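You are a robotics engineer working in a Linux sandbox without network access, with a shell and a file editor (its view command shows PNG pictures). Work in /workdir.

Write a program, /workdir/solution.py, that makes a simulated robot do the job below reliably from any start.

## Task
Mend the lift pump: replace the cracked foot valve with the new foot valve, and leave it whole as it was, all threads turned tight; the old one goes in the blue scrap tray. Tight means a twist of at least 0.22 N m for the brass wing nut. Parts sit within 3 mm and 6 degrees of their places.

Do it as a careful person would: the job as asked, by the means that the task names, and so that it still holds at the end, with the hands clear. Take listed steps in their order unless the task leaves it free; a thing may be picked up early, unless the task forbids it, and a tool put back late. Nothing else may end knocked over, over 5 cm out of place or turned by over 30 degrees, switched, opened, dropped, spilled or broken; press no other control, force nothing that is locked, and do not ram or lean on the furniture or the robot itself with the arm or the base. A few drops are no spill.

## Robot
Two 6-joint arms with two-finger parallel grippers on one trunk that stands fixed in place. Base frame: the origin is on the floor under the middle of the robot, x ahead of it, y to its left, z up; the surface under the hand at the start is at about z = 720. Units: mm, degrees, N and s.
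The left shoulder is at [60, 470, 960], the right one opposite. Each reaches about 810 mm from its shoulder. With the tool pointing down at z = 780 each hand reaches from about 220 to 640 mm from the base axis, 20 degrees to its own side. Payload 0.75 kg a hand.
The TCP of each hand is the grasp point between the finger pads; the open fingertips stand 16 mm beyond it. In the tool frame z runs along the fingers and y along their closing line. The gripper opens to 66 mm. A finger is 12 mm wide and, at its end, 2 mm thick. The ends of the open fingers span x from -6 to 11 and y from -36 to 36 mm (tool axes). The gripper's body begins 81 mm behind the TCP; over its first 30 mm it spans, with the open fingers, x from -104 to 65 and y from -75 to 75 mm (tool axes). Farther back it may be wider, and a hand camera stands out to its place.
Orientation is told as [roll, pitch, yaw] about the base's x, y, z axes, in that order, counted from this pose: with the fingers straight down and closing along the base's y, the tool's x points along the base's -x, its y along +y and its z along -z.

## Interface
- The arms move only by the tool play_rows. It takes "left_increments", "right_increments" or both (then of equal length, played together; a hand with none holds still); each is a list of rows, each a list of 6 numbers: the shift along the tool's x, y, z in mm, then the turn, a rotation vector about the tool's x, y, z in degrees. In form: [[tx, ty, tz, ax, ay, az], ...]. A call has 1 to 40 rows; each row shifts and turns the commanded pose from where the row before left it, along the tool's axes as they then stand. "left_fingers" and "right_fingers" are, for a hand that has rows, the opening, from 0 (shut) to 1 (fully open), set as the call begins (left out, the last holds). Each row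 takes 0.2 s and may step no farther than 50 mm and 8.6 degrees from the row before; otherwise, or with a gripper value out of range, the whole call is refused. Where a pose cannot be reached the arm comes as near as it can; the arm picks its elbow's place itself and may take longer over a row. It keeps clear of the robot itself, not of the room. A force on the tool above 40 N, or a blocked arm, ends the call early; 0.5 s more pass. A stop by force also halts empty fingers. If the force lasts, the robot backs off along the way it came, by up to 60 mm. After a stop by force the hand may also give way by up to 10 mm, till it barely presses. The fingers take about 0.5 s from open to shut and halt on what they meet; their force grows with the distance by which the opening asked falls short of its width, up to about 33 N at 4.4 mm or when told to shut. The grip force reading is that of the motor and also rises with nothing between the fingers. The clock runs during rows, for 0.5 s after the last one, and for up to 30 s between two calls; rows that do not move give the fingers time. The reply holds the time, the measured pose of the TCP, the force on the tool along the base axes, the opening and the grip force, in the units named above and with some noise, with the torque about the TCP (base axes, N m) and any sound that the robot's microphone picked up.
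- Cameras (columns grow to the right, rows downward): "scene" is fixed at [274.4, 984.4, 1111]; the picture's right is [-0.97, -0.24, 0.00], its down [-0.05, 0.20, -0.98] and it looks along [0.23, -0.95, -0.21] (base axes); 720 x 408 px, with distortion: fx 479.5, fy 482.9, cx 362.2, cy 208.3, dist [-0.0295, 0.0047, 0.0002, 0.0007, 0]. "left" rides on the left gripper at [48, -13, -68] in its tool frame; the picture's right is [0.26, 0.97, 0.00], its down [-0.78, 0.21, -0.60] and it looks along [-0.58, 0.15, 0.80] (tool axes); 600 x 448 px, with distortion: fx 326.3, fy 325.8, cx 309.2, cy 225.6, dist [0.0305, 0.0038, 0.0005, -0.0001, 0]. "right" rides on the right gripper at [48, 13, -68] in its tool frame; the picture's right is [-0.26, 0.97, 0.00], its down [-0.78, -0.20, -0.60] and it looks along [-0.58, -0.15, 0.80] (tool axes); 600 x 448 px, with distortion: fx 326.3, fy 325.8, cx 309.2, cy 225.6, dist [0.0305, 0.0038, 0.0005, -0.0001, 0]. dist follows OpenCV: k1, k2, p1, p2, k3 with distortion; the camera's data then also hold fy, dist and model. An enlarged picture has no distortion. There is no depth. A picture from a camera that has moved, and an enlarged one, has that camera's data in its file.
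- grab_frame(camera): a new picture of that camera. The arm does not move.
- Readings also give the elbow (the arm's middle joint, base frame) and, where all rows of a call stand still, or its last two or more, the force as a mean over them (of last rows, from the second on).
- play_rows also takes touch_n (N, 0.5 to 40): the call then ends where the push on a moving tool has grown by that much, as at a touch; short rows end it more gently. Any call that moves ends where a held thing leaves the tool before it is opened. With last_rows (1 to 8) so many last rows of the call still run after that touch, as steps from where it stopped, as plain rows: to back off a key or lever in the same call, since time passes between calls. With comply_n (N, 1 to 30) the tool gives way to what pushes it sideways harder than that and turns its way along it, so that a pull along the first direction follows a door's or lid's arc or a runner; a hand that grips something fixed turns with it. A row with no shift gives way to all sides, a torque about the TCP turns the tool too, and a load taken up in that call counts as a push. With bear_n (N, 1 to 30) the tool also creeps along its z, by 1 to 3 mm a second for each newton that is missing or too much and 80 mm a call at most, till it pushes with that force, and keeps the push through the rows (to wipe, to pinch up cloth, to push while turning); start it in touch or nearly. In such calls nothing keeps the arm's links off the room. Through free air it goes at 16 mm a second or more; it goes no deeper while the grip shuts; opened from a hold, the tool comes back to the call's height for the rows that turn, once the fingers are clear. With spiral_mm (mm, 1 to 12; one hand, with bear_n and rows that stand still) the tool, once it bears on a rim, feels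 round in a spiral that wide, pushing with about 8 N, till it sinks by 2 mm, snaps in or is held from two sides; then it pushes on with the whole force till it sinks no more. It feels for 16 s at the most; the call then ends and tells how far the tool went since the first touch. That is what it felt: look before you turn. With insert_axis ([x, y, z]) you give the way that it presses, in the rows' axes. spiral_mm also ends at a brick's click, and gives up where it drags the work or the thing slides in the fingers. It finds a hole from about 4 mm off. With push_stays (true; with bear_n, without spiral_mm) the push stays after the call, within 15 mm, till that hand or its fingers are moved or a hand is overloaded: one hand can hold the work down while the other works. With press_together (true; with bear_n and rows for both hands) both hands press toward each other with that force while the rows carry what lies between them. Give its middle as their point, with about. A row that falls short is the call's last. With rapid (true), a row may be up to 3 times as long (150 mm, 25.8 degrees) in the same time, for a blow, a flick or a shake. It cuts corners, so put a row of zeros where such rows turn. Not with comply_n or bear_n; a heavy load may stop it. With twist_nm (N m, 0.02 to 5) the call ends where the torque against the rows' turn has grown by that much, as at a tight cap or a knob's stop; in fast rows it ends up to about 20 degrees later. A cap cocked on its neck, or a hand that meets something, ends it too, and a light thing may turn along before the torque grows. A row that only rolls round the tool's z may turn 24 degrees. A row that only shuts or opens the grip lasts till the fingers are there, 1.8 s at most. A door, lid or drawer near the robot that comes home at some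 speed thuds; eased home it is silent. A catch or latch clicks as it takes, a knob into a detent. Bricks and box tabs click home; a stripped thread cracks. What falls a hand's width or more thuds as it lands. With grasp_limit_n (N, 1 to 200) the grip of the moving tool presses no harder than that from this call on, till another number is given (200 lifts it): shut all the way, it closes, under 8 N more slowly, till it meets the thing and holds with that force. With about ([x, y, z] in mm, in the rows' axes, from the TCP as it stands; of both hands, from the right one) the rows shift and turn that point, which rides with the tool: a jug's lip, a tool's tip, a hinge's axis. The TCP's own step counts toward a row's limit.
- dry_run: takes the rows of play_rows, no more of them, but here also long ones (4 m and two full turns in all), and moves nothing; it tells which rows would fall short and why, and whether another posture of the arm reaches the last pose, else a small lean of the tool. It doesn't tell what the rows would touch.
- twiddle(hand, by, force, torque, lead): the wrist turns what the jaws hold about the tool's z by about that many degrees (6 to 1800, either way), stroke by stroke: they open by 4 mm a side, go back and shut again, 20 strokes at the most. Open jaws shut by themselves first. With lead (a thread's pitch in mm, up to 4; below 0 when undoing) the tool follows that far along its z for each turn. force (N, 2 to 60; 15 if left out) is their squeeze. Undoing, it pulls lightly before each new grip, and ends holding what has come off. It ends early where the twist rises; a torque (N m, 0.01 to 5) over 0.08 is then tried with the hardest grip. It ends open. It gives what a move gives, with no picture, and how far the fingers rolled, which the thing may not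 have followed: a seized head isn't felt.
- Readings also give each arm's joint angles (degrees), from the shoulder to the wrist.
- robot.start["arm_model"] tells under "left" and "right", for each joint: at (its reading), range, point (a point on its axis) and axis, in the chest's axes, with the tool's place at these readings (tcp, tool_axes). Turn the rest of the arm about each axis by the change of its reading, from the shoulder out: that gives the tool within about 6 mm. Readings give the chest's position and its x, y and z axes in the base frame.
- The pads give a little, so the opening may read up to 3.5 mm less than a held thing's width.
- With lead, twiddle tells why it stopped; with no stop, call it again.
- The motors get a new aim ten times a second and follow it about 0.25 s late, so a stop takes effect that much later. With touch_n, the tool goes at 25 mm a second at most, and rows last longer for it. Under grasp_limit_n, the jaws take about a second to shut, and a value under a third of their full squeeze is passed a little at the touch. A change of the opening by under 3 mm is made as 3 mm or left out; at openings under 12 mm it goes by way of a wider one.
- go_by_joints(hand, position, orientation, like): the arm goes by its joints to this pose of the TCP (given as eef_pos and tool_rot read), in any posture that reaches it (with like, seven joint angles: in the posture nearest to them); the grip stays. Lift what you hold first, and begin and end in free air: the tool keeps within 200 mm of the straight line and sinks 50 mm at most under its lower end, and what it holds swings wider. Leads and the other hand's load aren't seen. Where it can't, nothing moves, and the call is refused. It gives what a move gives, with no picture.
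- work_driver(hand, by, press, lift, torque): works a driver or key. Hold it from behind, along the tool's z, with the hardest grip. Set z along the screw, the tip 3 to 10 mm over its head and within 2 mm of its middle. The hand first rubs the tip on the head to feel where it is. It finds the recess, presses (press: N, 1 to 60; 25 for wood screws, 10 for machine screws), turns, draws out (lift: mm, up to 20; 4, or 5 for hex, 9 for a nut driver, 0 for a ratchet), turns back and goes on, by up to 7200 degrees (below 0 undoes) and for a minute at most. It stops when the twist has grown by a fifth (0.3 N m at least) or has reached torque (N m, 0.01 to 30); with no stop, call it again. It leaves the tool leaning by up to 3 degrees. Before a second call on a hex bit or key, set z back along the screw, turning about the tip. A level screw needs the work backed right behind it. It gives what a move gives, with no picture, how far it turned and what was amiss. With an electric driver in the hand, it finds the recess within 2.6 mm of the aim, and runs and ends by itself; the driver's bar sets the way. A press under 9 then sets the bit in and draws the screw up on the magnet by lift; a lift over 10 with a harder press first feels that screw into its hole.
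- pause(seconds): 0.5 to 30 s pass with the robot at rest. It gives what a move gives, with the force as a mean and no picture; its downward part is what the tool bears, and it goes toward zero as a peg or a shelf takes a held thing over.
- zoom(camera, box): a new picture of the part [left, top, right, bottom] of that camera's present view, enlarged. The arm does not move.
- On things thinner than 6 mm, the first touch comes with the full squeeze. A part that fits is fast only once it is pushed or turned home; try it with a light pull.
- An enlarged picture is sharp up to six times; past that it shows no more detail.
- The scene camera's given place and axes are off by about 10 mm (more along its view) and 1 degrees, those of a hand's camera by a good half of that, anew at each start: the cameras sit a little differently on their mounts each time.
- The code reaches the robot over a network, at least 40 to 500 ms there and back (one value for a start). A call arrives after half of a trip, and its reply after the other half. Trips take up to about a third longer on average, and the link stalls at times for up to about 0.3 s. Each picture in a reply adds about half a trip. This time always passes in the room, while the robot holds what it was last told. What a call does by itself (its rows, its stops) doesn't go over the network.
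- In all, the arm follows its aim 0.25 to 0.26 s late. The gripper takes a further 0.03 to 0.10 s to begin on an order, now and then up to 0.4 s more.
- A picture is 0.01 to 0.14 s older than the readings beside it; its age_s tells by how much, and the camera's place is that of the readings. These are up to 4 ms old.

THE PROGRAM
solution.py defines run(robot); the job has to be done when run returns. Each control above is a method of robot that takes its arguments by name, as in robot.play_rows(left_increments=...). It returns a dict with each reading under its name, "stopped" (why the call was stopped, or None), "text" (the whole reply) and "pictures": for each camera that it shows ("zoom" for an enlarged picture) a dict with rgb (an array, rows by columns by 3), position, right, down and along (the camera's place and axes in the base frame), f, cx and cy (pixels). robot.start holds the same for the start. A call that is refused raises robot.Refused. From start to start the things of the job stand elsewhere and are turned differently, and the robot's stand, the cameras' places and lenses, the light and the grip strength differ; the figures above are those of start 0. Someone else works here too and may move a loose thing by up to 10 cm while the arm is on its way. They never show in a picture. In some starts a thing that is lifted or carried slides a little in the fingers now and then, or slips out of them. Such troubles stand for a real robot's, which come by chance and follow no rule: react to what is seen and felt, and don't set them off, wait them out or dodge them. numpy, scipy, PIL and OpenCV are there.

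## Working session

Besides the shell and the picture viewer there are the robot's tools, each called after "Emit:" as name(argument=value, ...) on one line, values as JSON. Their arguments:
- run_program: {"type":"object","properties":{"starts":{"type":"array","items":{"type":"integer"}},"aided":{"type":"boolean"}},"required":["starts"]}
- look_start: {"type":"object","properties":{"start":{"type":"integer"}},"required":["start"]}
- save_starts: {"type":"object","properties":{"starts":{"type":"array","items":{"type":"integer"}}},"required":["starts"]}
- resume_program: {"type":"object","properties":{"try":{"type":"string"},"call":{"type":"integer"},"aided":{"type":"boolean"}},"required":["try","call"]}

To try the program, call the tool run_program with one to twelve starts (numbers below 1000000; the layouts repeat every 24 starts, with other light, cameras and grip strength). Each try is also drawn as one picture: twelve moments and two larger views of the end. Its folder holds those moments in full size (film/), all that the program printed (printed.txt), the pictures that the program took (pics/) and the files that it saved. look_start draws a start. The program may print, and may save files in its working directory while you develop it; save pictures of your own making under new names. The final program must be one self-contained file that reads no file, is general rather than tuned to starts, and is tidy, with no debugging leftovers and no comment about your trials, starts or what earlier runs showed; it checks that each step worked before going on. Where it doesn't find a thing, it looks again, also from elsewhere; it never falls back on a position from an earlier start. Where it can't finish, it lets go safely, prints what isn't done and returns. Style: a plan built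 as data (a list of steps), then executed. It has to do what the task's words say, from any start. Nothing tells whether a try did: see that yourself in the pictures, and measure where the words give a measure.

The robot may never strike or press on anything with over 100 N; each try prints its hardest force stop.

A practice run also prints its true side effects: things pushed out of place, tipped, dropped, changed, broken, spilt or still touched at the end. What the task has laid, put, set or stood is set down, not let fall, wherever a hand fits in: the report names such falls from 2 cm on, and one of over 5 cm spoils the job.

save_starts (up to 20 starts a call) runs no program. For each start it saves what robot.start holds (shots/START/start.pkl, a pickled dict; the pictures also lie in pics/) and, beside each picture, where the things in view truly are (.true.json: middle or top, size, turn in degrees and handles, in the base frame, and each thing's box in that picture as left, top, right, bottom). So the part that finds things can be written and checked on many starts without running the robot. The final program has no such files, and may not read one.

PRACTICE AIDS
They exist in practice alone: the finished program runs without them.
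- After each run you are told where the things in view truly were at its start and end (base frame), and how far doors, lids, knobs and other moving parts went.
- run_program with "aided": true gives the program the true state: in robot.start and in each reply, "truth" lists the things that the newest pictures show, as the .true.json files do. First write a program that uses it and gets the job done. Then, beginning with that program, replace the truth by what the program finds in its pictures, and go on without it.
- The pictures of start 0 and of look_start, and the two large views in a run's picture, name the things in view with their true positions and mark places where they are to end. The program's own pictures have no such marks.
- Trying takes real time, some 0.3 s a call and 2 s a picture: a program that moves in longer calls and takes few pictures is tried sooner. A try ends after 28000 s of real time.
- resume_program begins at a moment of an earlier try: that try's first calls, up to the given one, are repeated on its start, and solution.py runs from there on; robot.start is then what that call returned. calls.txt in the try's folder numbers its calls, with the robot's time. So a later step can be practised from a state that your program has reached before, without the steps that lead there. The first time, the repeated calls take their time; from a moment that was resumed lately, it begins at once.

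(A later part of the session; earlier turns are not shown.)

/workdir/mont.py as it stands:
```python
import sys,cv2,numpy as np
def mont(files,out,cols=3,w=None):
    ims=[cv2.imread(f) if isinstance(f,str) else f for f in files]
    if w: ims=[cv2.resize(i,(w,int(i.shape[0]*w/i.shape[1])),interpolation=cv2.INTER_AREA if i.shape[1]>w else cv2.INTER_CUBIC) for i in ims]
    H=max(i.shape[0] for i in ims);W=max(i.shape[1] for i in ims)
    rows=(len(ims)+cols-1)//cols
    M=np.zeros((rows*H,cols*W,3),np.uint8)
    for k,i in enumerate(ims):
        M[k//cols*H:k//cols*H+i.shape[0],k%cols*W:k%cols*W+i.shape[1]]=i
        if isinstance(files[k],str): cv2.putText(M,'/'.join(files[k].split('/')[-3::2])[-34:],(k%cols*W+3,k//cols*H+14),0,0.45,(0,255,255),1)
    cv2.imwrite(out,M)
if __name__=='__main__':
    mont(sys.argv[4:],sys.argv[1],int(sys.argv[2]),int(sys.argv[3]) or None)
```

View /workdir/v/a.png

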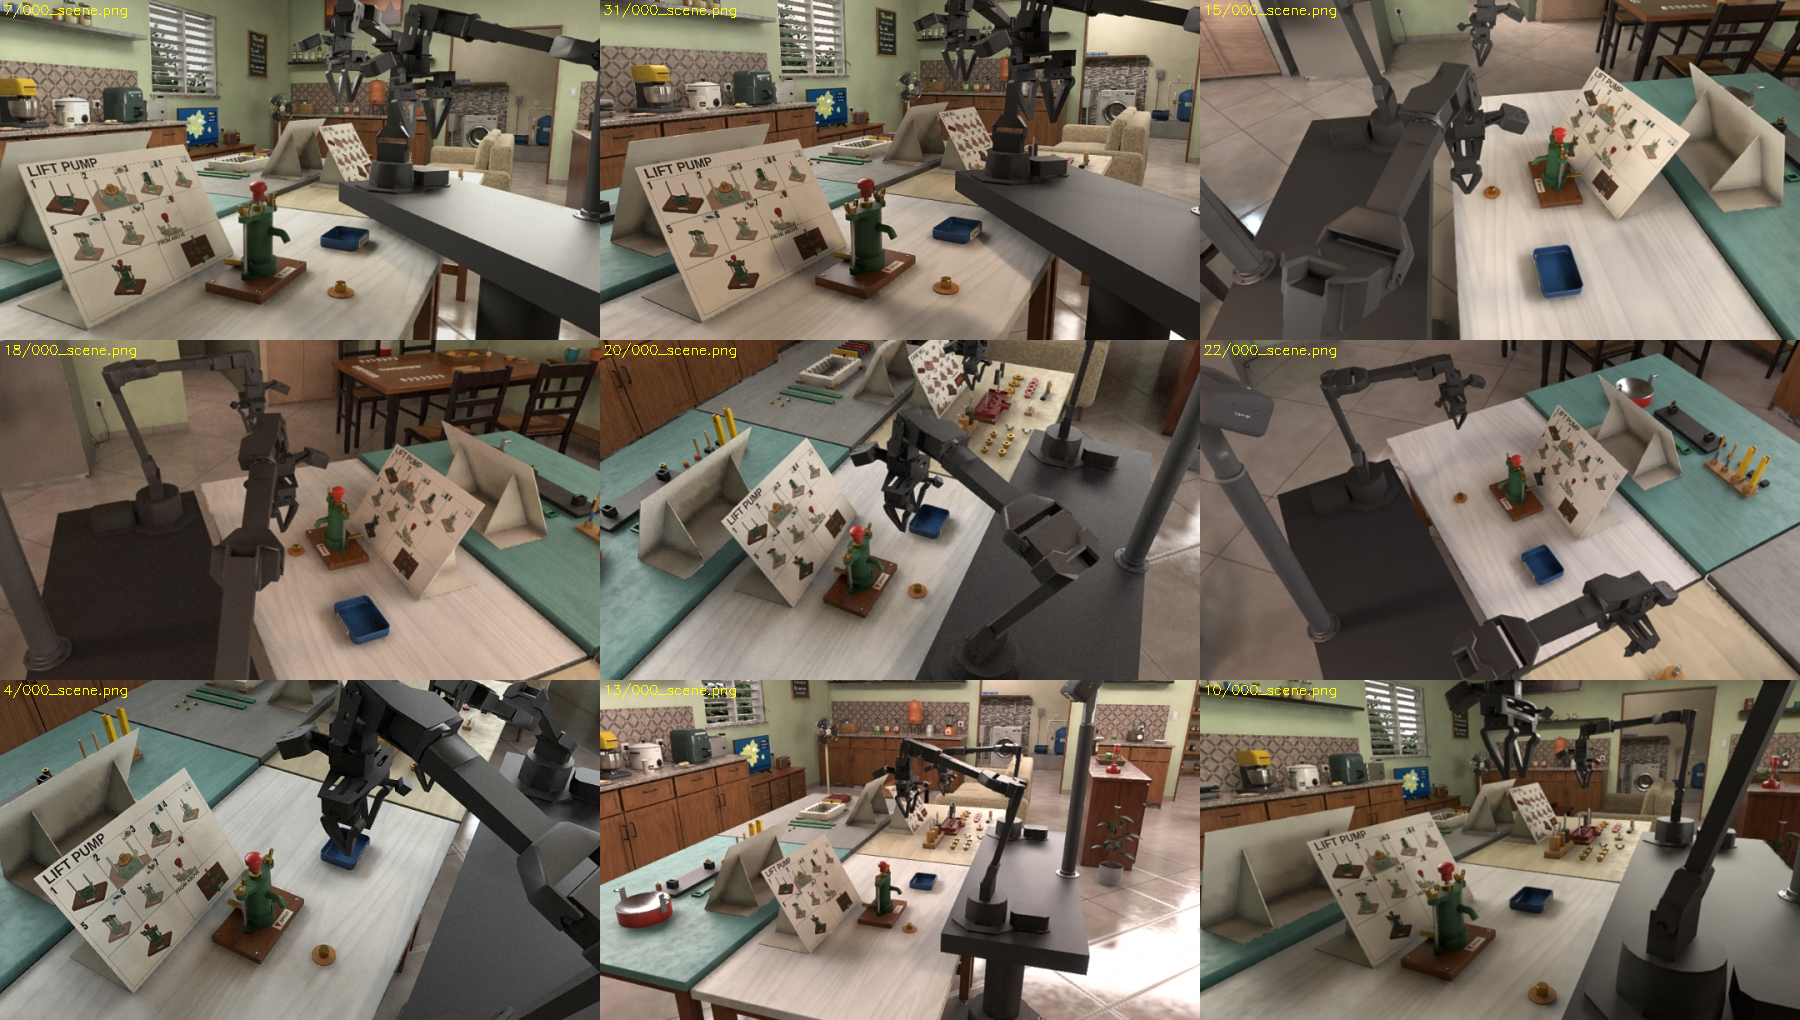

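View /workdir/v/b.png

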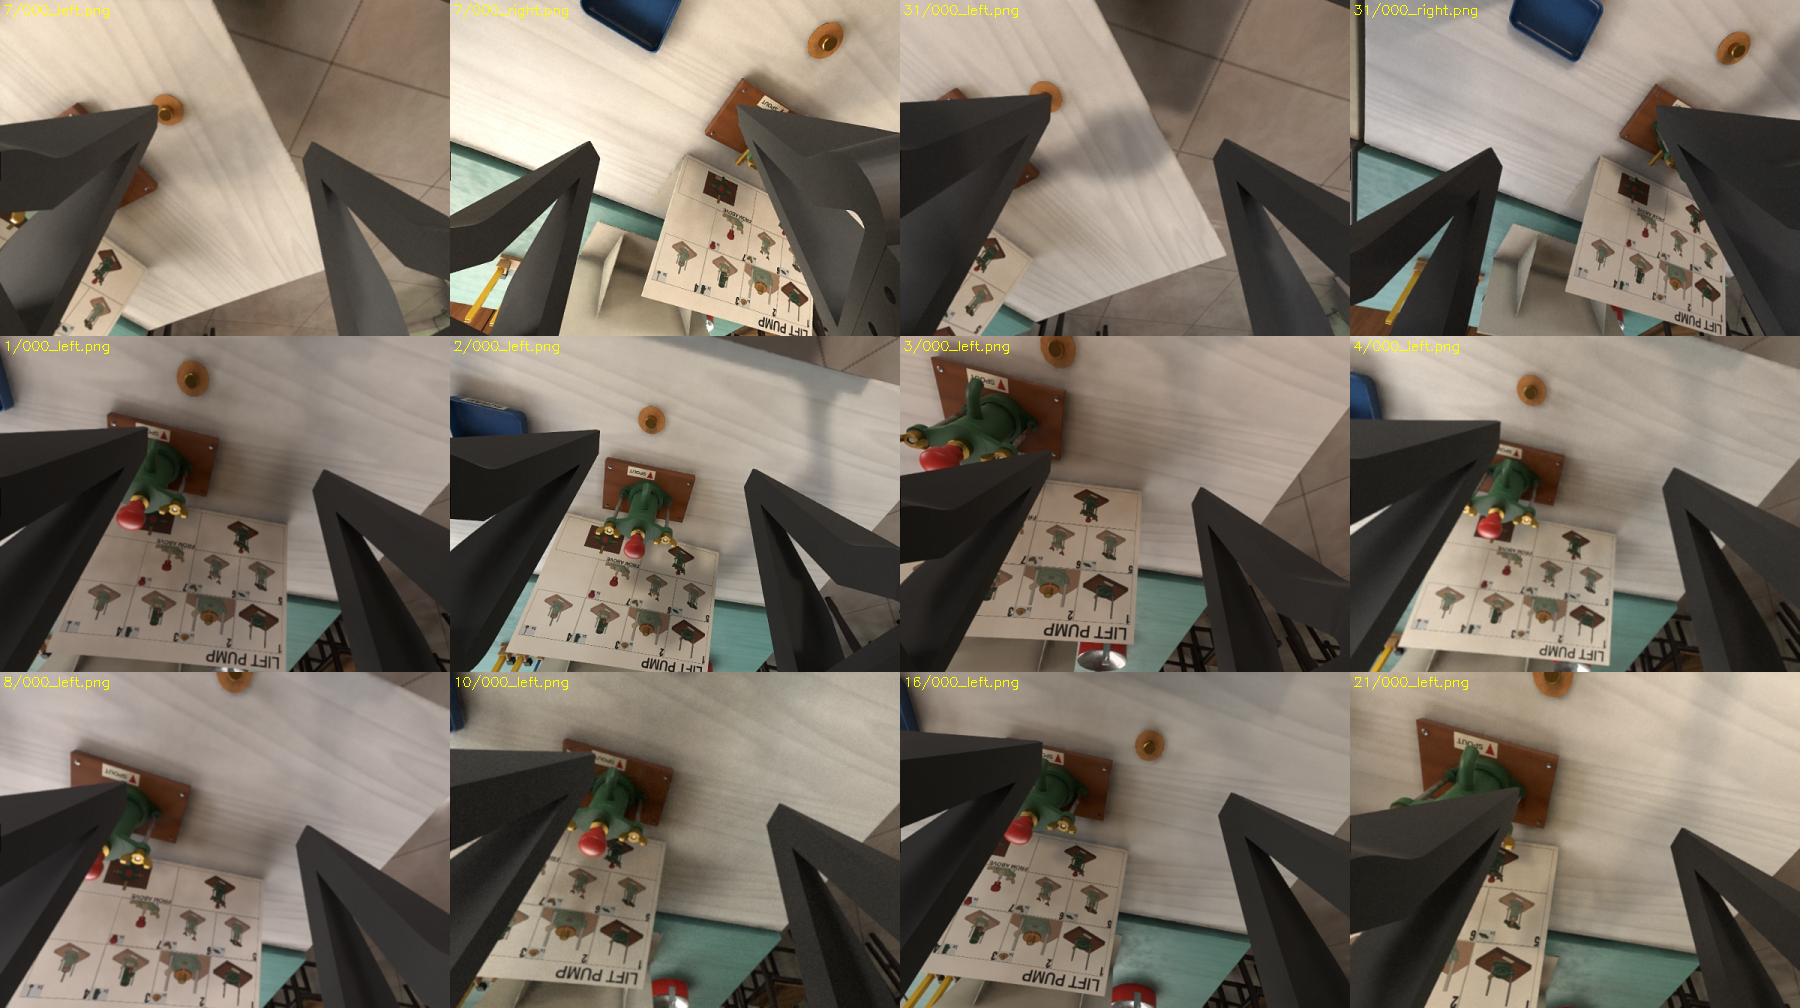

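```bash
cd /workdir; cat > solution.py <<'E'
import cv2, numpy as np
def save(n,p): cv2.imwrite(n,p['rgb'][...,::-1])
def run(robot):
    boxes=[(20,170,140,280),(100,170,240,280),(50,230,170,330),(150,220,290,330),(100,280,220,380),(240,205,380,370),(270,205,350,275),(380,320,440,370),(370,260,450,310)]
    for i,b in enumerate(boxes):
        r=robot.zoom(camera='scene',box=list(b))
        p=r['pictures']['zoom']
        print({k:(v if k!='rgb' else v.shape) for k,v in p.items()})
        save(f'z{i}.png',p)
    print(r['text'])
    print(r.get('truth'))
    print([m for m in dir(robot) if not m.startswith('_')])
E
```

```text
(no output)
```

Emit:
run_program(starts=[7], aided=true)

```text
start 7: the program ran to its end; ended at 6 s after 9 calls; force stops 0; side effects: none; picture: runs/004_start7/film.png
truly, at the start (base frame, mm): new foot valve middle [416.0, -46.0, 732.0], turned 129.0 degrees; pump barrel middle [539.0, -143.0, 810.0], turned -135.0 degrees; pump plunger middle [555.0, -159.0, 844.0], turned -135.0 degrees; pump head middle [555.0, -159.0, 872.0], turned -135.0 degrees; brass wing nut middle [592.0, -122.0, 884.0], turned -135.0 degrees; brass wing nut middle [518.0, -196.0, 884.0], turned -135.0 degrees; red pump knob middle [555.0, -159.0, 913.0], turned -135.0 degrees; blue scrap tray top [276.0, -332.0, 724.0], turned -135.0 degrees; blue scrap tray middle [276.0, -332.0, 734.0], turned -135.0 degrees
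truly, at the end (base frame, mm): new foot valve middle [416.0, -46.0, 732.0], turned 129.0 degrees; pump barrel middle [539.0, -143.0, 810.0], turned -135.0 degrees; pump plunger middle [555.0, -159.0, 844.0], turned -135.0 degrees; pump head middle [555.0, -159.0, 872.0], turned -135.0 degrees; brass wing nut middle [592.0, -122.0, 884.0], turned -135.0 degrees; brass wing nut middle [518.0, -196.0, 884.0], turned -135.0 degrees; red pump knob middle [555.0, -159.0, 913.0], turned -135.0 degrees; blue scrap tray top [276.0, -332.0, 724.0], turned -135.0 degrees; blue scrap tray middle [276.0, -332.0, 734.0], turned -135.0 degrees
4,  0.1437, -0.9884]), 'along': array([-0.3216, -0.9346, -0.1519]), 'f': 2183.3, 'cx': 1191.5, 'cy': -291.4, 'age_s': 0.102, 'rgb': (411, 720, 3)}
{'position': array([ 769. ,  716.6, 1089.3]), 'right': array([-0.9456,  0.3254,  0.    ]), 'down': array([ 0.0494,  0.1437, -0.9884]), 'along': array([-0.3216, -0.9346, -0.1519]), 'f': 1337.5, 'cx': 491.1, 'cy': 8.2, 'age_s': 0.107, 'rgb': (411, 720, 3)}
{'position': array([ 769. ,  716.6, 1089.3]), 'right': array([-0.9456,  0.3254,  0.    ]), 'down': array([ 0.0494,  0.1437, -0.9884]), 'along': array([-0.3216, -0.9346, -0.1519]), 'f': 3160.5, 'cx': 668.7, 'cy': 19.5, 'age_s': 0.123, 'rgb': (411, 720, 3)}
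{'position': array([ 769. ,  716.6, 1089.3]), 'right': array([-0.9456,  0.3254,  0.    ]), 'down': array([ 0.0494,  0.1437, -0.9884]), 'along': array([-0.3216, -0.9346, -0.1519]), 'f': 4402.8, 'cx': -34.1, 'cy': -913.7, 'age_s': 0.108, 'rgb': (411, 720, 3)}
{'position': array([ 769. ,  716.6, 1089.3]), 'right': array([-0.9456,  0.3254,  0.    ]), 'down': array([ 0.0494,  0.1437, -0.9884]), 'along': array([-0.3216, -0.9346, -0.1519]), 'f': 4417.4, 'cx': -35.1, 'cy': -423.8, 'age_s': 0.1, 'rgb': (411, 720, 3)}
8.26 times; it has an f, cx and cy of its own
[{'name': 'new foot valve', 'centre': [416.0, -46.0, 732.0], 'size': [54.0, 54.0, 23.0], 'yaw': 129.0, 'tilt': 0, 'foot_top_z': [720.0, 743.0]}, {'name': 'pump barrel', 'centre': [539.0, -143.0, 810.0], 'size': [56.0, 103.0, 100.0], 'yaw': -135.0, 'tilt': 0, 'foot_top_z': [760.0, 860.0]}, {'name': 'pump plunger', 'centre': [555.0, -159.0, 844.0], 'size': [45.0, 45.0, 131.0], 'yaw': -135.0, 'tilt': 0, 'foot_top_z': [779.0, 910.0]}, {'name': 'pump head', 'centre': [555.0, -159.0, 872.0], 'size': [130.0, 58.0, 24.0], 'yaw': -135.0, 'tilt': 0, 'foot_top_z': [860.0, 884.0]}, {'name': 'brass wing nut', 'centre': [592.0, -122.0, 884.0], 'size': [44.0, 19.0, 25.0], 'yaw': -135.0, 'tilt': 0, 'foot_top_z': [872.0, 897.0]}, {'name': 'brass wing nut', 'centre': [518.0, -196.0, 884.0], 'size': [44.0, 19.0, 25.0], 'yaw': -135.0, 'tilt': 0, 'foot_top_z': [872.0, 897.0]}, {'name': 'red pump knob', 'centre': [555.0, -159.0, 913.0], 'size': [36.0, 36.0, 37.0], 'yaw': -135.0, 'tilt': 0, 'foot_top_z': [894.0, 931.0]}, {'name': 'blue scrap tray', 'top': [276.0, -332.0, 724.0], 'size': [116.0, 86.0], 'yaw': -135.0}, {'name': 'blue scrap tray', 'centre': [276.0, -332.0, 734.0], 'size': [130.0, 100.0, 28.0], 'yaw': -135.0, 'tilt': 0, 'foot_top_z':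 [720.0, 748.0]}]
['Refused', 'start']
```

```bash
cd /workdir; ls -R runs/004_start7; cat runs/004_start7/calls.txt; python mont.py v/a.png 2 0 runs/004_start7/z{0,1,2,3,4,5}.png;  python mont.py v/b.png 2 0 runs/004_start7/z{6,7,8}.png
```

```text
runs/004_start7:
calls.txt
film
film.png
pics
printed.txt
solution.py
z0.png
z1.png
z2.png
z3.png
z4.png
z5.png
z6.png
z7.png
z8.png

runs/004_start7/film:
00_0s.png
01_0s.png
02_0s.png
03_5s.png
04_5s.png
05_5s.png
06_5s.png
07_5s.png
08_5s.png
09_6s.png
10_6s.png
11_6s.png

runs/004_start7/pics:
000_left.json
000_left.png
000_right.json
000_right.png
000_scene.json
000_scene.png
001_zoom.json
001_zoom.png
002_zoom.json
002_zoom.png
003_zoom.json
003_zoom.png
004_zoom.json
004_zoom.png
005_zoom.json
005_zoom.png
006_zoom.json
006_zoom.png
007_zoom.json
007_zoom.png
008_zoom.json
008_zoom.png
009_zoom.json
009_zoom.png
1 0.2 s zoom
2 0.9 s zoom
3 1.5 s zoom
4 2.2 s zoom
5 2.9 s zoom
6 3.5 s zoom
7 4.1 s zoom
8 4.8 s zoom
9 5.4 s zoom
```

View /workdir/v/a.png

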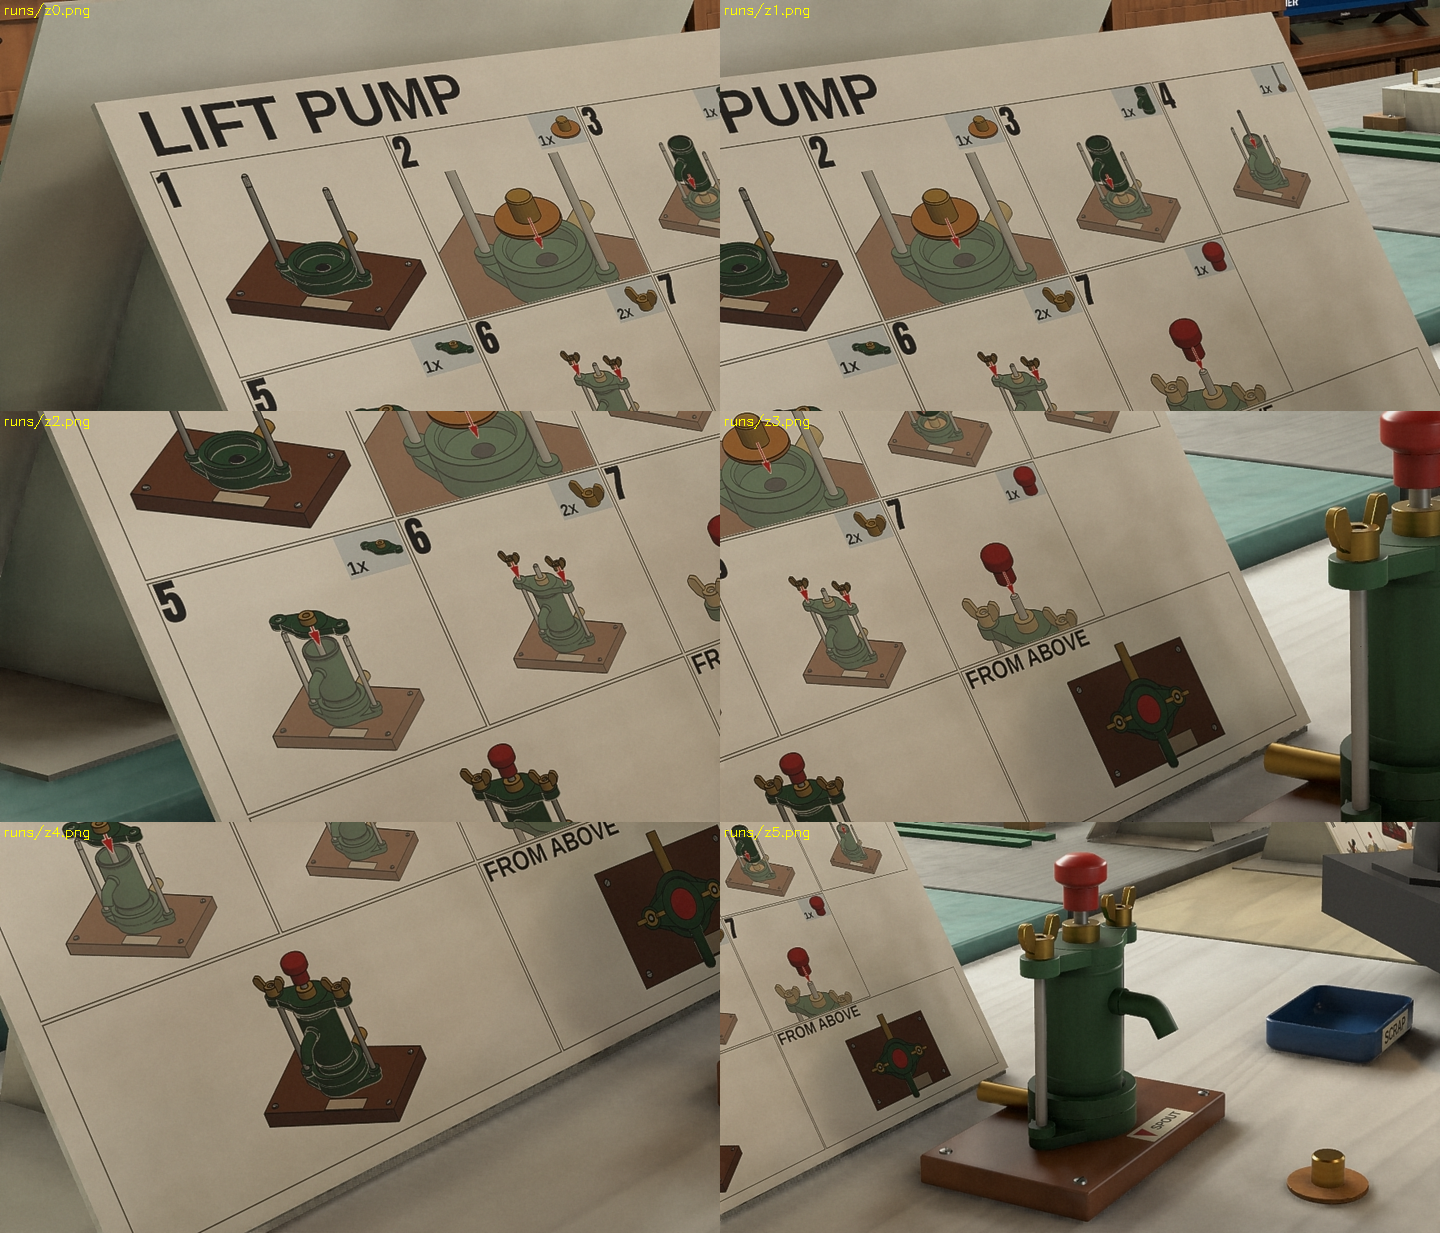

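View /workdir/v/b.png

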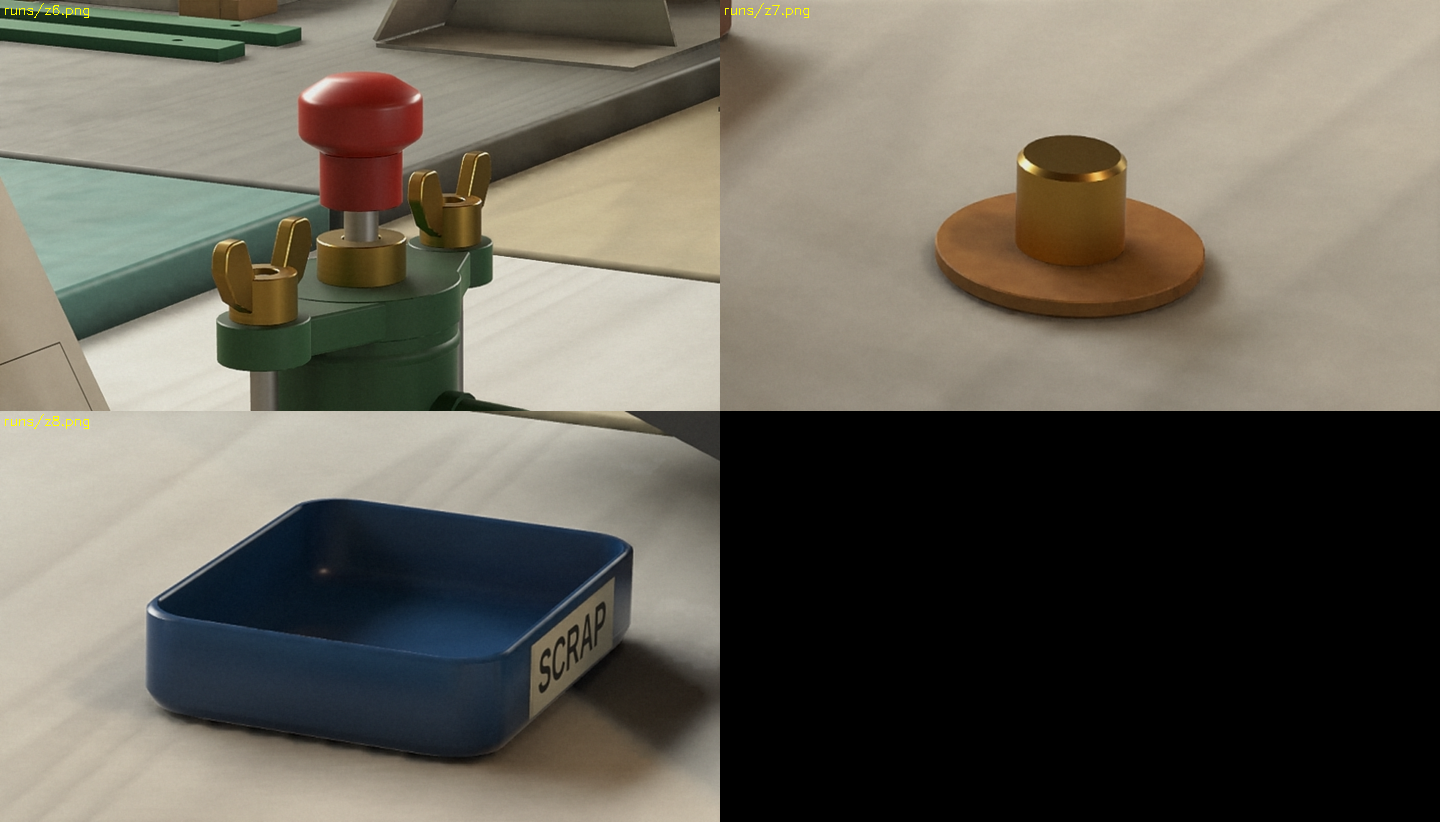

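```bash
cd /workdir
cat > base.py <<'E'
import cv2, numpy as np, pickle
from scipy.spatial.transform import Rotation as Rot
R0=np.diag([-1.,1.,-1.])
def rpy2R(r): return Rot.from_euler('xyz',r,degrees=True).as_matrix()@R0
def R2rpy(R): return Rot.from_matrix(R@R0).as_euler('xyz',degrees=True)
LOG=[]
class Arm:
    def __init__(s,robot,hand):
        s.robot=robot; s.h=hand; s.last=robot.start
        s.p,s.R=s.meas()
    def meas(s):
        return np.array(s.last[s.h+'_eef_pos'],float),rpy2R(s.last[s.h+'_tool_rot'])
    def call(s,name,tag='',**k):
        r=getattr(s.robot,name)(**k)
        if s.h+'_eef_pos' in r: s.last=r
        LOG.append((name,tag,k,(s.p.copy(),s.R.copy()),r))
        return r
    def rows(s,p,R,step=25,ang=6,n=None):
        p=np.array(p,float)
        rv=Rot.from_matrix(s.R.T@R).as_rotvec(degrees=True)
        n=n or max(1,int(np.ceil(max(np.linalg.norm(p-s.p)/step,np.linalg.norm(rv)/ang))))
        rows=[];Rc=s.R.copy();dR=Rot.from_rotvec(rv/n,degrees=True).as_matrix()
        for i in range(n):
            rows.append([*map(float,Rc.T@((p-s.p)/n)),*map(float,rv/n)]);Rc=Rc@dR
        return rows
    def go(s,p,rpy,step=25,ang=6,still=2,fingers=None,tag='',**k):
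        R=rpy2R(rpy) if np.ndim(rpy)==1 else rpy
        rows=s.rows(p,R,step,ang)+[[0.]*6]*still
        s.p=np.array(p,float);s.R=R
        if fingers is not None:k[s.h+'_fingers']=fingers
        for i in range(0,len(rows),40):
            r=s.call('play_rows',tag,**{s.h+'_increments':rows[i:i+40]},**k)
            if r['stopped']:break
        s.show(tag);return r
    def show(s,tag=''):
        r=s.last;h=s.h
        print(tag,'t',r['clock'],'cmd',np.round(s.p,1),np.round(R2rpy(s.R),1),'meas',r[h+'_eef_pos'],r[h+'_tool_rot'],'F',r[h+'_ft_force'],'T',r[h+'_wrist_torque'],'w',r[h+'_grip_width'],r[h+'_grasp_force'],r['stopped'],list(r.get('pictures',{})))
    def pic(s,tag='',cam=None):
        return s.call('grab_frame',tag,camera=cam or s.h)
def dump(robot):
    pickle.dump((robot.start,LOG),open('log.pkl','wb'))
E
cat > e1.py <<'E'
def run(robot):
    a=Arm(robot,'left')
    try:
        r=a.go(a.p,a.R,tag='still');print(r['text']);print(r.keys())
        for f in [1,.75,.5,.25,0,1]:
            a.go(a.p,a.R,fingers=f,still=4,tag=f'f{f}');r=a.pic(f'f{f}')
        print(r['text'])
        for p,o in [((400,280,1000),(0,0,0)),((450,280,980),(0,0,0)),((500,280,980),(0,0,0)),((555,280,980),(0,0,0)),((555,280,950),(0,0,0)),((555,332,960),(0,0,0)),((555,228,960),(0,0,0)),
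                    ((555,228,980),(0,0,45)),((555,200,980),(0,0,90)),((555,280,980),(0,0,0)),((555,332,980),(0,0,-45)),((555,360,980),(0,0,-90)),((450,300,960),(0,0,0)),((420,280,850),(0,0,0)),((420,280,850),(0,-20,0)),((420,280,850),(0,20,0)),((396,290,780),(0,0,0)),((400,280,1000),(0,0,0))]:
            a.go(p,o,tag='v');a.pic('v')
    finally: dump(robot)
E
cat base.py e1.py > solution.py
```

```text
(no output)
```

Emit:
run_program(starts=[0], aided=true)

```text
start 0: the program ran to its end; ended at 61 s after 49 calls; force stops 1, the hardest at 40 N; side effects: none; picture: runs/005_start0/film.png
truly, at the start (base frame, mm): new foot valve middle [396.0, 290.0, 732.0], turned -60.0 degrees; pump barrel middle [532.0, 280.0, 810.0], turned -90.0 degrees; pump plunger middle [555.0, 280.0, 844.0], turned -90.0 degrees; pump head middle [555.0, 280.0, 872.0], turned -90.0 degrees; brass wing nut middle [555.0, 332.0, 884.0], turned -90.0 degrees; brass wing nut middle [555.0, 228.0, 884.0], turned -90.0 degrees; red pump knob middle [555.0, 280.0, 913.0], turned -90.0 degrees; brass bush middle [375.0, -546.0, 731.0], turned -90.0 degrees; brass bush middle [445.0, -540.0, 731.0], turned -90.0 degrees; pale roller middle [570.0, -547.0, 793.0], turned -90.0 degrees; brass bush middle [375.0, -614.0, 731.0], turned -90.0 degrees; brass bush middle [445.0, -608.0, 731.0], turned -90.0 degrees; pale roller middle [570.0, -625.0, 793.0], turned -90.0 degrees; brass bush middle [445.0, -676.0, 731.0], turned -90.0 degrees; brass bush middle [375.0, -682.0, 731.0], turned -90.0 degrees; roller holder middle [570.0, -625.0, 734.0], turned -90.0 degrees
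truly, at the end (base frame, mm): new foot valve middle [396.0, 290.0, 732.0], turned -60.0 degrees; pump barrel middle [532.0, 280.0, 810.0], turned -90.0 degrees; pump plunger middle [555.0, 280.0, 845.0], turned -88.0 degrees; pump head middle [556.0, 280.0, 872.0], turned -90.0 degrees; brass wing nut middle [555.0, 332.0, 884.0], turned -90.0 degrees; brass wing nut middle [555.0, 228.0, 884.0], turned -90.0 degrees; red pump knob middle [556.0, 280.0, 913.0], turned -87.0 degrees; brass bush middle [375.0, -546.0, 731.0], turned -90.0 degrees; brass bush middle [445.0, -540.0, 731.0], turned -90.0 degrees; pale roller middle [570.0, -547.0, 793.0], turned -90.0 degrees; brass bush middle [375.0, -614.0, 731.0], turned -90.0 degrees; brass bush middle [445.0, -608.0, 731.0], turned -90.0 degrees; pale roller middle [570.0, -625.0, 793.0], turned -90.0 degrees; brass bush middle [445.0, -676.0, 731.0], turned -90.0 degrees; brass bush middle [375.0, -682.0, 731.0], turned -90.0 degrees; roller holder middle [570.0, -625.0, 734.0], turned -90.0 degrees
 [0. 0. 0.] meas [498.5, 278.1, 978.7] [0.3, 0.3, 0.0] F [-10.8, 3.9, -3.0] T [-0.08, -0.06, 0.09] w 66.1 0.1 None []
v t 22.2 cmd [555. 280. 980.] [0. 0. 0.] meas [555.2, 278.5, 977.9] [0.4, 0.4, 0.1] F [-16.0, 5.6, -4.3] T [-0.06, -0.07, 0.08] w 66.1 0.1 None []
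v t 24.0 cmd [555. 280. 950.] [0. 0. 0.] meas [557.2, 277.9, 950.9] [0.2, -0.1, 0.0] F [4.7, -2.4, 2.9] T [0.08, 0.12, 0.07] w 66.1 0.1 None []
v t 25.9 cmd [555. 332. 960.] [0. 0. 0.] meas [556.9, 330.6, 950.3] [0.3, 1.1, 0.3] F [16.0, -4.1, 0.8] T [0.02, 0.08, 0.09] w 66.1 0.1 None []
v t 28.3 cmd [555. 228. 960.] [0. 0. 0.] meas [554.5, 229.9, 957.9] [0.4, 0.4, -0.2] F [-16.1, 8.5, -3.6] T [-0.08, -0.04, -0.09] w 66.1 0.1 None []
v t 31.2 cmd [555. 228. 980.] [ 0.  0. 45.] meas [555.4, 229.5, 978.8] [0.7, 0.1, 44.8] F [-17.7, 9.4, -5.6] T [-0.01, -0.1, -0.03] w 66.1 0.1 None []
v t 34.1 cmd [555. 200. 980.] [ 0.  0. 90.] meas [555.8, 203.0, 979.0] [0.4, -0.4, 90.1] F [-4.8, 2.9, 0.6] T [-0.04, -0.11, -0.07] w 66.1 0.0 None []
v t 38.5 cmd [555. 280. 980.] [0. 0. 0.] meas [556.9, 278.5, 967.7] [0.5, 1.3, 0.0] F [10.6, -4.0, 0.3] T [-0.06, -0.06, 0.06] w 66.1 0.1 None []
v t 41.4 cmd [555. 332. 980.] [  0.   0. -45.] meas [556.3, 329.4, 970.4] [-0.5, 1.0, -45.1] F [15.0, -5.1, 2.5] T [0.01, 0.12, 0.06] w 66.1 0.1 None []
v t 44.4 cmd [555. 360. 980.] [  0.   0. -90.] meas [556.1, 356.8, 970.8] [-1.1, 0.3, -89.9] F [16.0, -4.2, 1.7] T [0.02, 0.09, 0.08] w 66.1 0.1 None []
v t 48.7 cmd [450. 300. 960.] [0. 0. 0.] meas [451.6, 301.1, 955.4] [0.4, 0.8, 0.2] F [10.4, -4.9, -0.7] T [-0.03, 0.07, -0.12] w 66.1 0.0 None []
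v t 51.0 cmd [420. 280. 850.] [0. 0. 0.] meas [422.6, 279.3, 855.0] [-0.1, -0.3, 0.2] F [0.9, 0.1, 3.4] T [0.04, 0.11, -0.02] w 66.1 0.0 None []
v t 53.2 cmd [420. 280. 850.] [  0. -20.   0.] meas [421.4, 281.4, 846.7] [0.4, -19.7, 0.1] F [8.1, -4.6, -1.8] T [0.08, 0.09, 0.0] w 66.1 0.0 None []
v t 55.8 cmd [420. 280. 850.] [ 0. 20.  0.] meas [412.4, 273.8, 866.2] [0.4, 18.4, 1.3] F [1.2, -1.7, 4.2] T [-0.17, -1.05, 0.35] w 66.1 0.0 stopped in row 9 (left hand): the force on the tool passed its limit at 40 N (the readings are from after the stop); the commanded pose is now the measured one []
v t 57.9 cmd [396. 290. 780.] [0. 0. 0.] meas [393.3, 287.9, 791.2] [0.6, -1.6, 1.1] F [8.3, -3.0, -4.7] T [0.02, 0.11, -0.06] w 66.1 0.1 None []
v t 61.0 cmd [ 400.  280. 1000.] [0. 0. 0.] meas [387.3, 277.9, 1006.8] [1.1, -1.1, 0.9] F [0.0, 1.4, -4.1] T [-0.01, -0.11, -0.08] w 66.1 0.0 None []
```

```bash
cd /workdir; head -c 6000 runs/005_start0/printed.txt; ls runs/005_start0/pics | grep png | tr '\n' ' '; python mont.py v/a.png 3 0 $(ls runs/005_start0/pics/*left.png | sed -n 2,13p); python mont.py v/b.png 3 0 $(ls runs/005_start0/pics/*left.png | sed -n 14,25p)
```

```text
still t 1.2 cmd [ 360.3  371.9 1142.5] [ 0.4  1.1 -0. ] meas [360.5, 371.9, 1142.5] [0.4, 1.1, 0.0] F [1.0, -0.9, 1.0] T [0.0, 0.1, 0.01] w 66.1 0.0 None []
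clock: 1.2
left_eef_pos: [360.5, 371.9, 1142.5]
left_tool_rot: [0.4, 1.1, 0.0]
left_ft_force: [1.0, -0.9, 1.0]
left_mean force: [0.38, -0.25, 1.01]
left_wrist_torque: [0.0, 0.1, 0.01]
left_grip_width: 66.1
left_grasp_force: 0.0
left_joint angles: [18.1, -5.5, 0.0, 80.4, 0.0, 106.3, 18.1]
left_elbow: [89.1, 460.9, 1263.8]
right_eef_pos: [393.9, -469.6, 1033.9]
right_tool_rot: [0.1, 1.1, 0.3]
right_ft_force: [-3.3, 1.0, -1.6]
right_mean force: [-2.6, 0.51, -1.2]
right_wrist_torque: [-0.07, -0.09, -0.04]
right_grip_width: 66.1
right_grasp_force: 0.1
right_joint angles: [0.0, -3.8, 0.0, 99.4, 0.1, 85.5, -0.4]
right_elbow: [99.9, -469.9, 1263.1]
left joints allow a turn about the tool's z of: [190.0, -150.0]
chest position: [-0.0, 0.1, 960.0]
chest axes: [[1.0, 0.0, 0.0], [0.0, 1.0, 0.0], [0.0, 0.0, 1.0]]
dict_keys(['stopped', 'text', 'clock', 'left_eef_pos', 'left_tool_rot', 'left_ft_force', 'left_mean force', 'left_wrist_torque', 'left_grip_width', 'left_grasp_force', 'left_joint angles', 'left_elbow', 'right_eef_pos', 'right_tool_rot', 'right_ft_force', 'right_mean force', 'right_wrist_torque', 'right_grip_width', 'right_grasp_force', 'right_joint angles', 'right_elbow', "left joints allow a turn about the tool's z of", 'chest position', 'chest axes', 'truth', 'pictures'])
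f1 t 2.9 cmd [ 360.3  371.9 1142.5] [ 0.4  1.1 -0. ] meas [360.5, 371.9, 1142.5] [0.4, 1.1, 0.0] F [1.7, -0.5, 1.3] T [-0.02, 0.13, 0.0] w 66.1 0.0 None []
f0.75 t 5.1 cmd [ 360.3  371.9 1142.5] [ 0.4  1.1 -0. ] meas [360.7, 371.8, 1142.5] [0.4, 1.0, 0.0] F [2.9, -0.2, 2.1] T [-0.05, 0.12, -0.03] w 50.0 0.0 None []
f0.5 t 7.2 cmd [ 360.3  371.9 1142.5] [ 0.4  1.1 -0. ] meas [361.0, 371.6, 1142.6] [0.3, 0.9, 0.0] F [4.7, -2.0, 4.1] T [-0.02, 0.11, 0.01] w 32.9 0.1 None []
f0.25 t 9.3 cmd [ 360.3  371.9 1142.5] [ 0.4  1.1 -0. ] meas [360.5, 371.4, 1142.8] [0.3, 1.1, 0.0] F [0.4, 0.2, 0.0] T [-0.02, -0.1, 0.09] w 17.1 0.1 None []
f0 t 11.4 cmd [ 360.3  371.9 1142.5] [ 0.4  1.1 -0. ] meas [360.7, 371.3, 1142.8] [0.3, 1.1, 0.0] F [2.1, -1.6, 2.6] T [-0.04, 0.08, 0.03] w 0.0 25.5 None []
f1 t 13.7 cmd [ 360.3  371.9 1142.5] [ 0.4  1.1 -0. ] meas [360.7, 371.2, 1142.6] [0.2, 1.0, 0.0] F [6.0, -1.5, 4.1] T [-0.01, 0.12, -0.02] w 66.1 0.0 None []
taken
v t 16.4 cmd [ 400.  280. 1000.] [0. 0. 0.] meas [402.2, 281.1, 1005.1] [0.0, -0.2, 0.2] F [1.6, 0.4, 3.0] T [0.01, 0.09, -0.07] w 66.1 0.0 None []
v t 18.5 cmd [450. 280. 980.] [0. 0. 0.] meas [447.1, 278.3, 979.8] [0.4, 0.3, -0.1] F [-9.8, 3.5, -2.5] T [-0.03, 0.06, 0.11] w 66.1 0.1 None []
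v t 20.2 cmd [500. 280. 980.] [0. 0. 0.] meas [498.5, 278.1, 978.7] [0.3, 0.3, 0.0] F [-10.8, 3.9, -3.0] T [-0.08, -0.06, 0.09] w 66.1 0.1 None []
v t 22.2 cmd [555. 280. 980.] [0. 0. 0.] meas [555.2, 278.5, 977.9] [0.4, 0.4, 0.1] F [-16.0, 5.6, -4.3] T [-0.06, -0.07, 0.08] w 66.1 0.1 None []
v t 24.0 cmd [555. 280. 950.] [0. 0. 0.] meas [557.2, 277.9, 950.9] [0.2, -0.1, 0.0] F [4.7, -2.4, 2.9] T [0.08, 0.12, 0.07] w 66.1 0.1 None []
v t 25.9 cmd [555. 332. 960.] [0. 0. 0.] meas [556.9, 330.6, 950.3] [0.3, 1.1, 0.3] F [16.0, -4.1, 0.8] T [0.02, 0.08, 0.09] w 66.1 0.1 None []
v t 28.3 cmd [555. 228. 960.] [0. 0. 0.] meas [554.5, 229.9, 957.9] [0.4, 0.4, -0.2] F [-16.1, 8.5, -3.6] T [-0.08, -0.04, -0.09] w 66.1 0.1 None []
v t 31.2 cmd [555. 228. 980.] [ 0.  0. 45.] meas [555.4, 229.5, 978.8] [0.7, 0.1, 44.8] F [-17.7, 9.4, -5.6] T [-0.01, -0.1, -0.03] w 66.1 0.1 None []
v t 34.1 cmd [555. 200. 980.] [ 0.  0. 90.] meas [555.8, 203.0, 979.0] [0.4, -0.4, 90.1] F [-4.8, 2.9, 0.6] T [-0.04, -0.11, -0.07] w 66.1 0.0 None []
v t 38.5 cmd [555. 280. 980.] [0. 0. 0.] meas [556.9, 278.5, 967.7] [0.5, 1.3, 0.0] F [10.6, -4.0, 0.3] T [-0.06, -0.06, 0.06] w 66.1 0.1 None []
v t 41.4 cmd [555. 332. 980.] [  0.   0. -45.] meas [556.3, 329.4, 970.4] [-0.5, 1.0, -45.1] F [15.0, -5.1, 2.5] T [0.01, 0.12, 0.06] w 66.1 0.1 None []
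v t 44.4 cmd [555. 360. 980.] [  0.   0. -90.] meas [556.1, 356.8, 970.8] [-1.1, 0.3, -89.9] F [16.0, -4.2, 1.7] T [0.02, 0.09, 0.08] w 66.1 0.1 None []
v t 48.7 cmd [450. 300. 960.] [0. 0. 0.] meas [451.6, 301.1, 955.4] [0.4, 0.8, 0.2] F [10.4, -4.9, -0.7] T [-0.03, 0.07, -0.12] w 66.1 0.0 None []
v t 51.0 cmd [420. 280. 850.] [0. 0. 0.] meas [422.6, 279.3, 855.0] [-0.1, -0.3, 0.2] F [0.9, 0.1, 3.4] T [0.04, 0.11, -0.02] w 66.1 0.0 None []
v t 53.2 cmd [420. 280. 850.] [  0. -20.   0.] meas [421.4, 281.4, 846.7] [0.4, -19.7, 0.1] F [8.1, -4.6, -1.8] T [0.08, 0.09, 0.0] w 66.1 0.0 None []
v t 55.8 cmd [420. 280. 850.] [ 0. 20.  0.] meas [412.4, 273.8, 866.2] [0.4, 18.4, 1.3] F [1.2, -1.7, 4.2] T [-0.17, -1.05, 0.35] w 66.1 0.0 stopped in row 9 (left hand): the force on the tool passed its limit at 40 N (the readings are from after the stop); the commanded pose is now the measured one []
v t 57.9 cmd [396. 290. 780.] [0. 0. 0.] meas [393.3, 287.9, 791.2] [0.6, -1.6, 1.1] F [8.3, -3.0, -4.7] T [0.02, 0.11, -0.06] w 66.1 0.1 None []
v t 61.0 cmd [ 400.  280. 1000.] [0. 0. 0.] meas [387.3, 277.9, 1006.8] [1.1, -1.1, 0.9] F [0.0, 1.4, -4.1] T [-0.01, -0.11, -0.08] w 66.1 0.0 None []
000_left.png 000_right.png 000_scene.png 003_left.png 006_left.png 008_left.png 010_left.png 013_left.png 015_left.png 018_left.png 020_left.png 022_left.png 025_left.png 027_left.png 029_left.png 032_left.png 034_left.png 037_left.png 039_left.png 042_left.png 044_left.png 047_left.png 049_left.png 051_left.png 054_left.png 056_left.png 059_left.png 
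```

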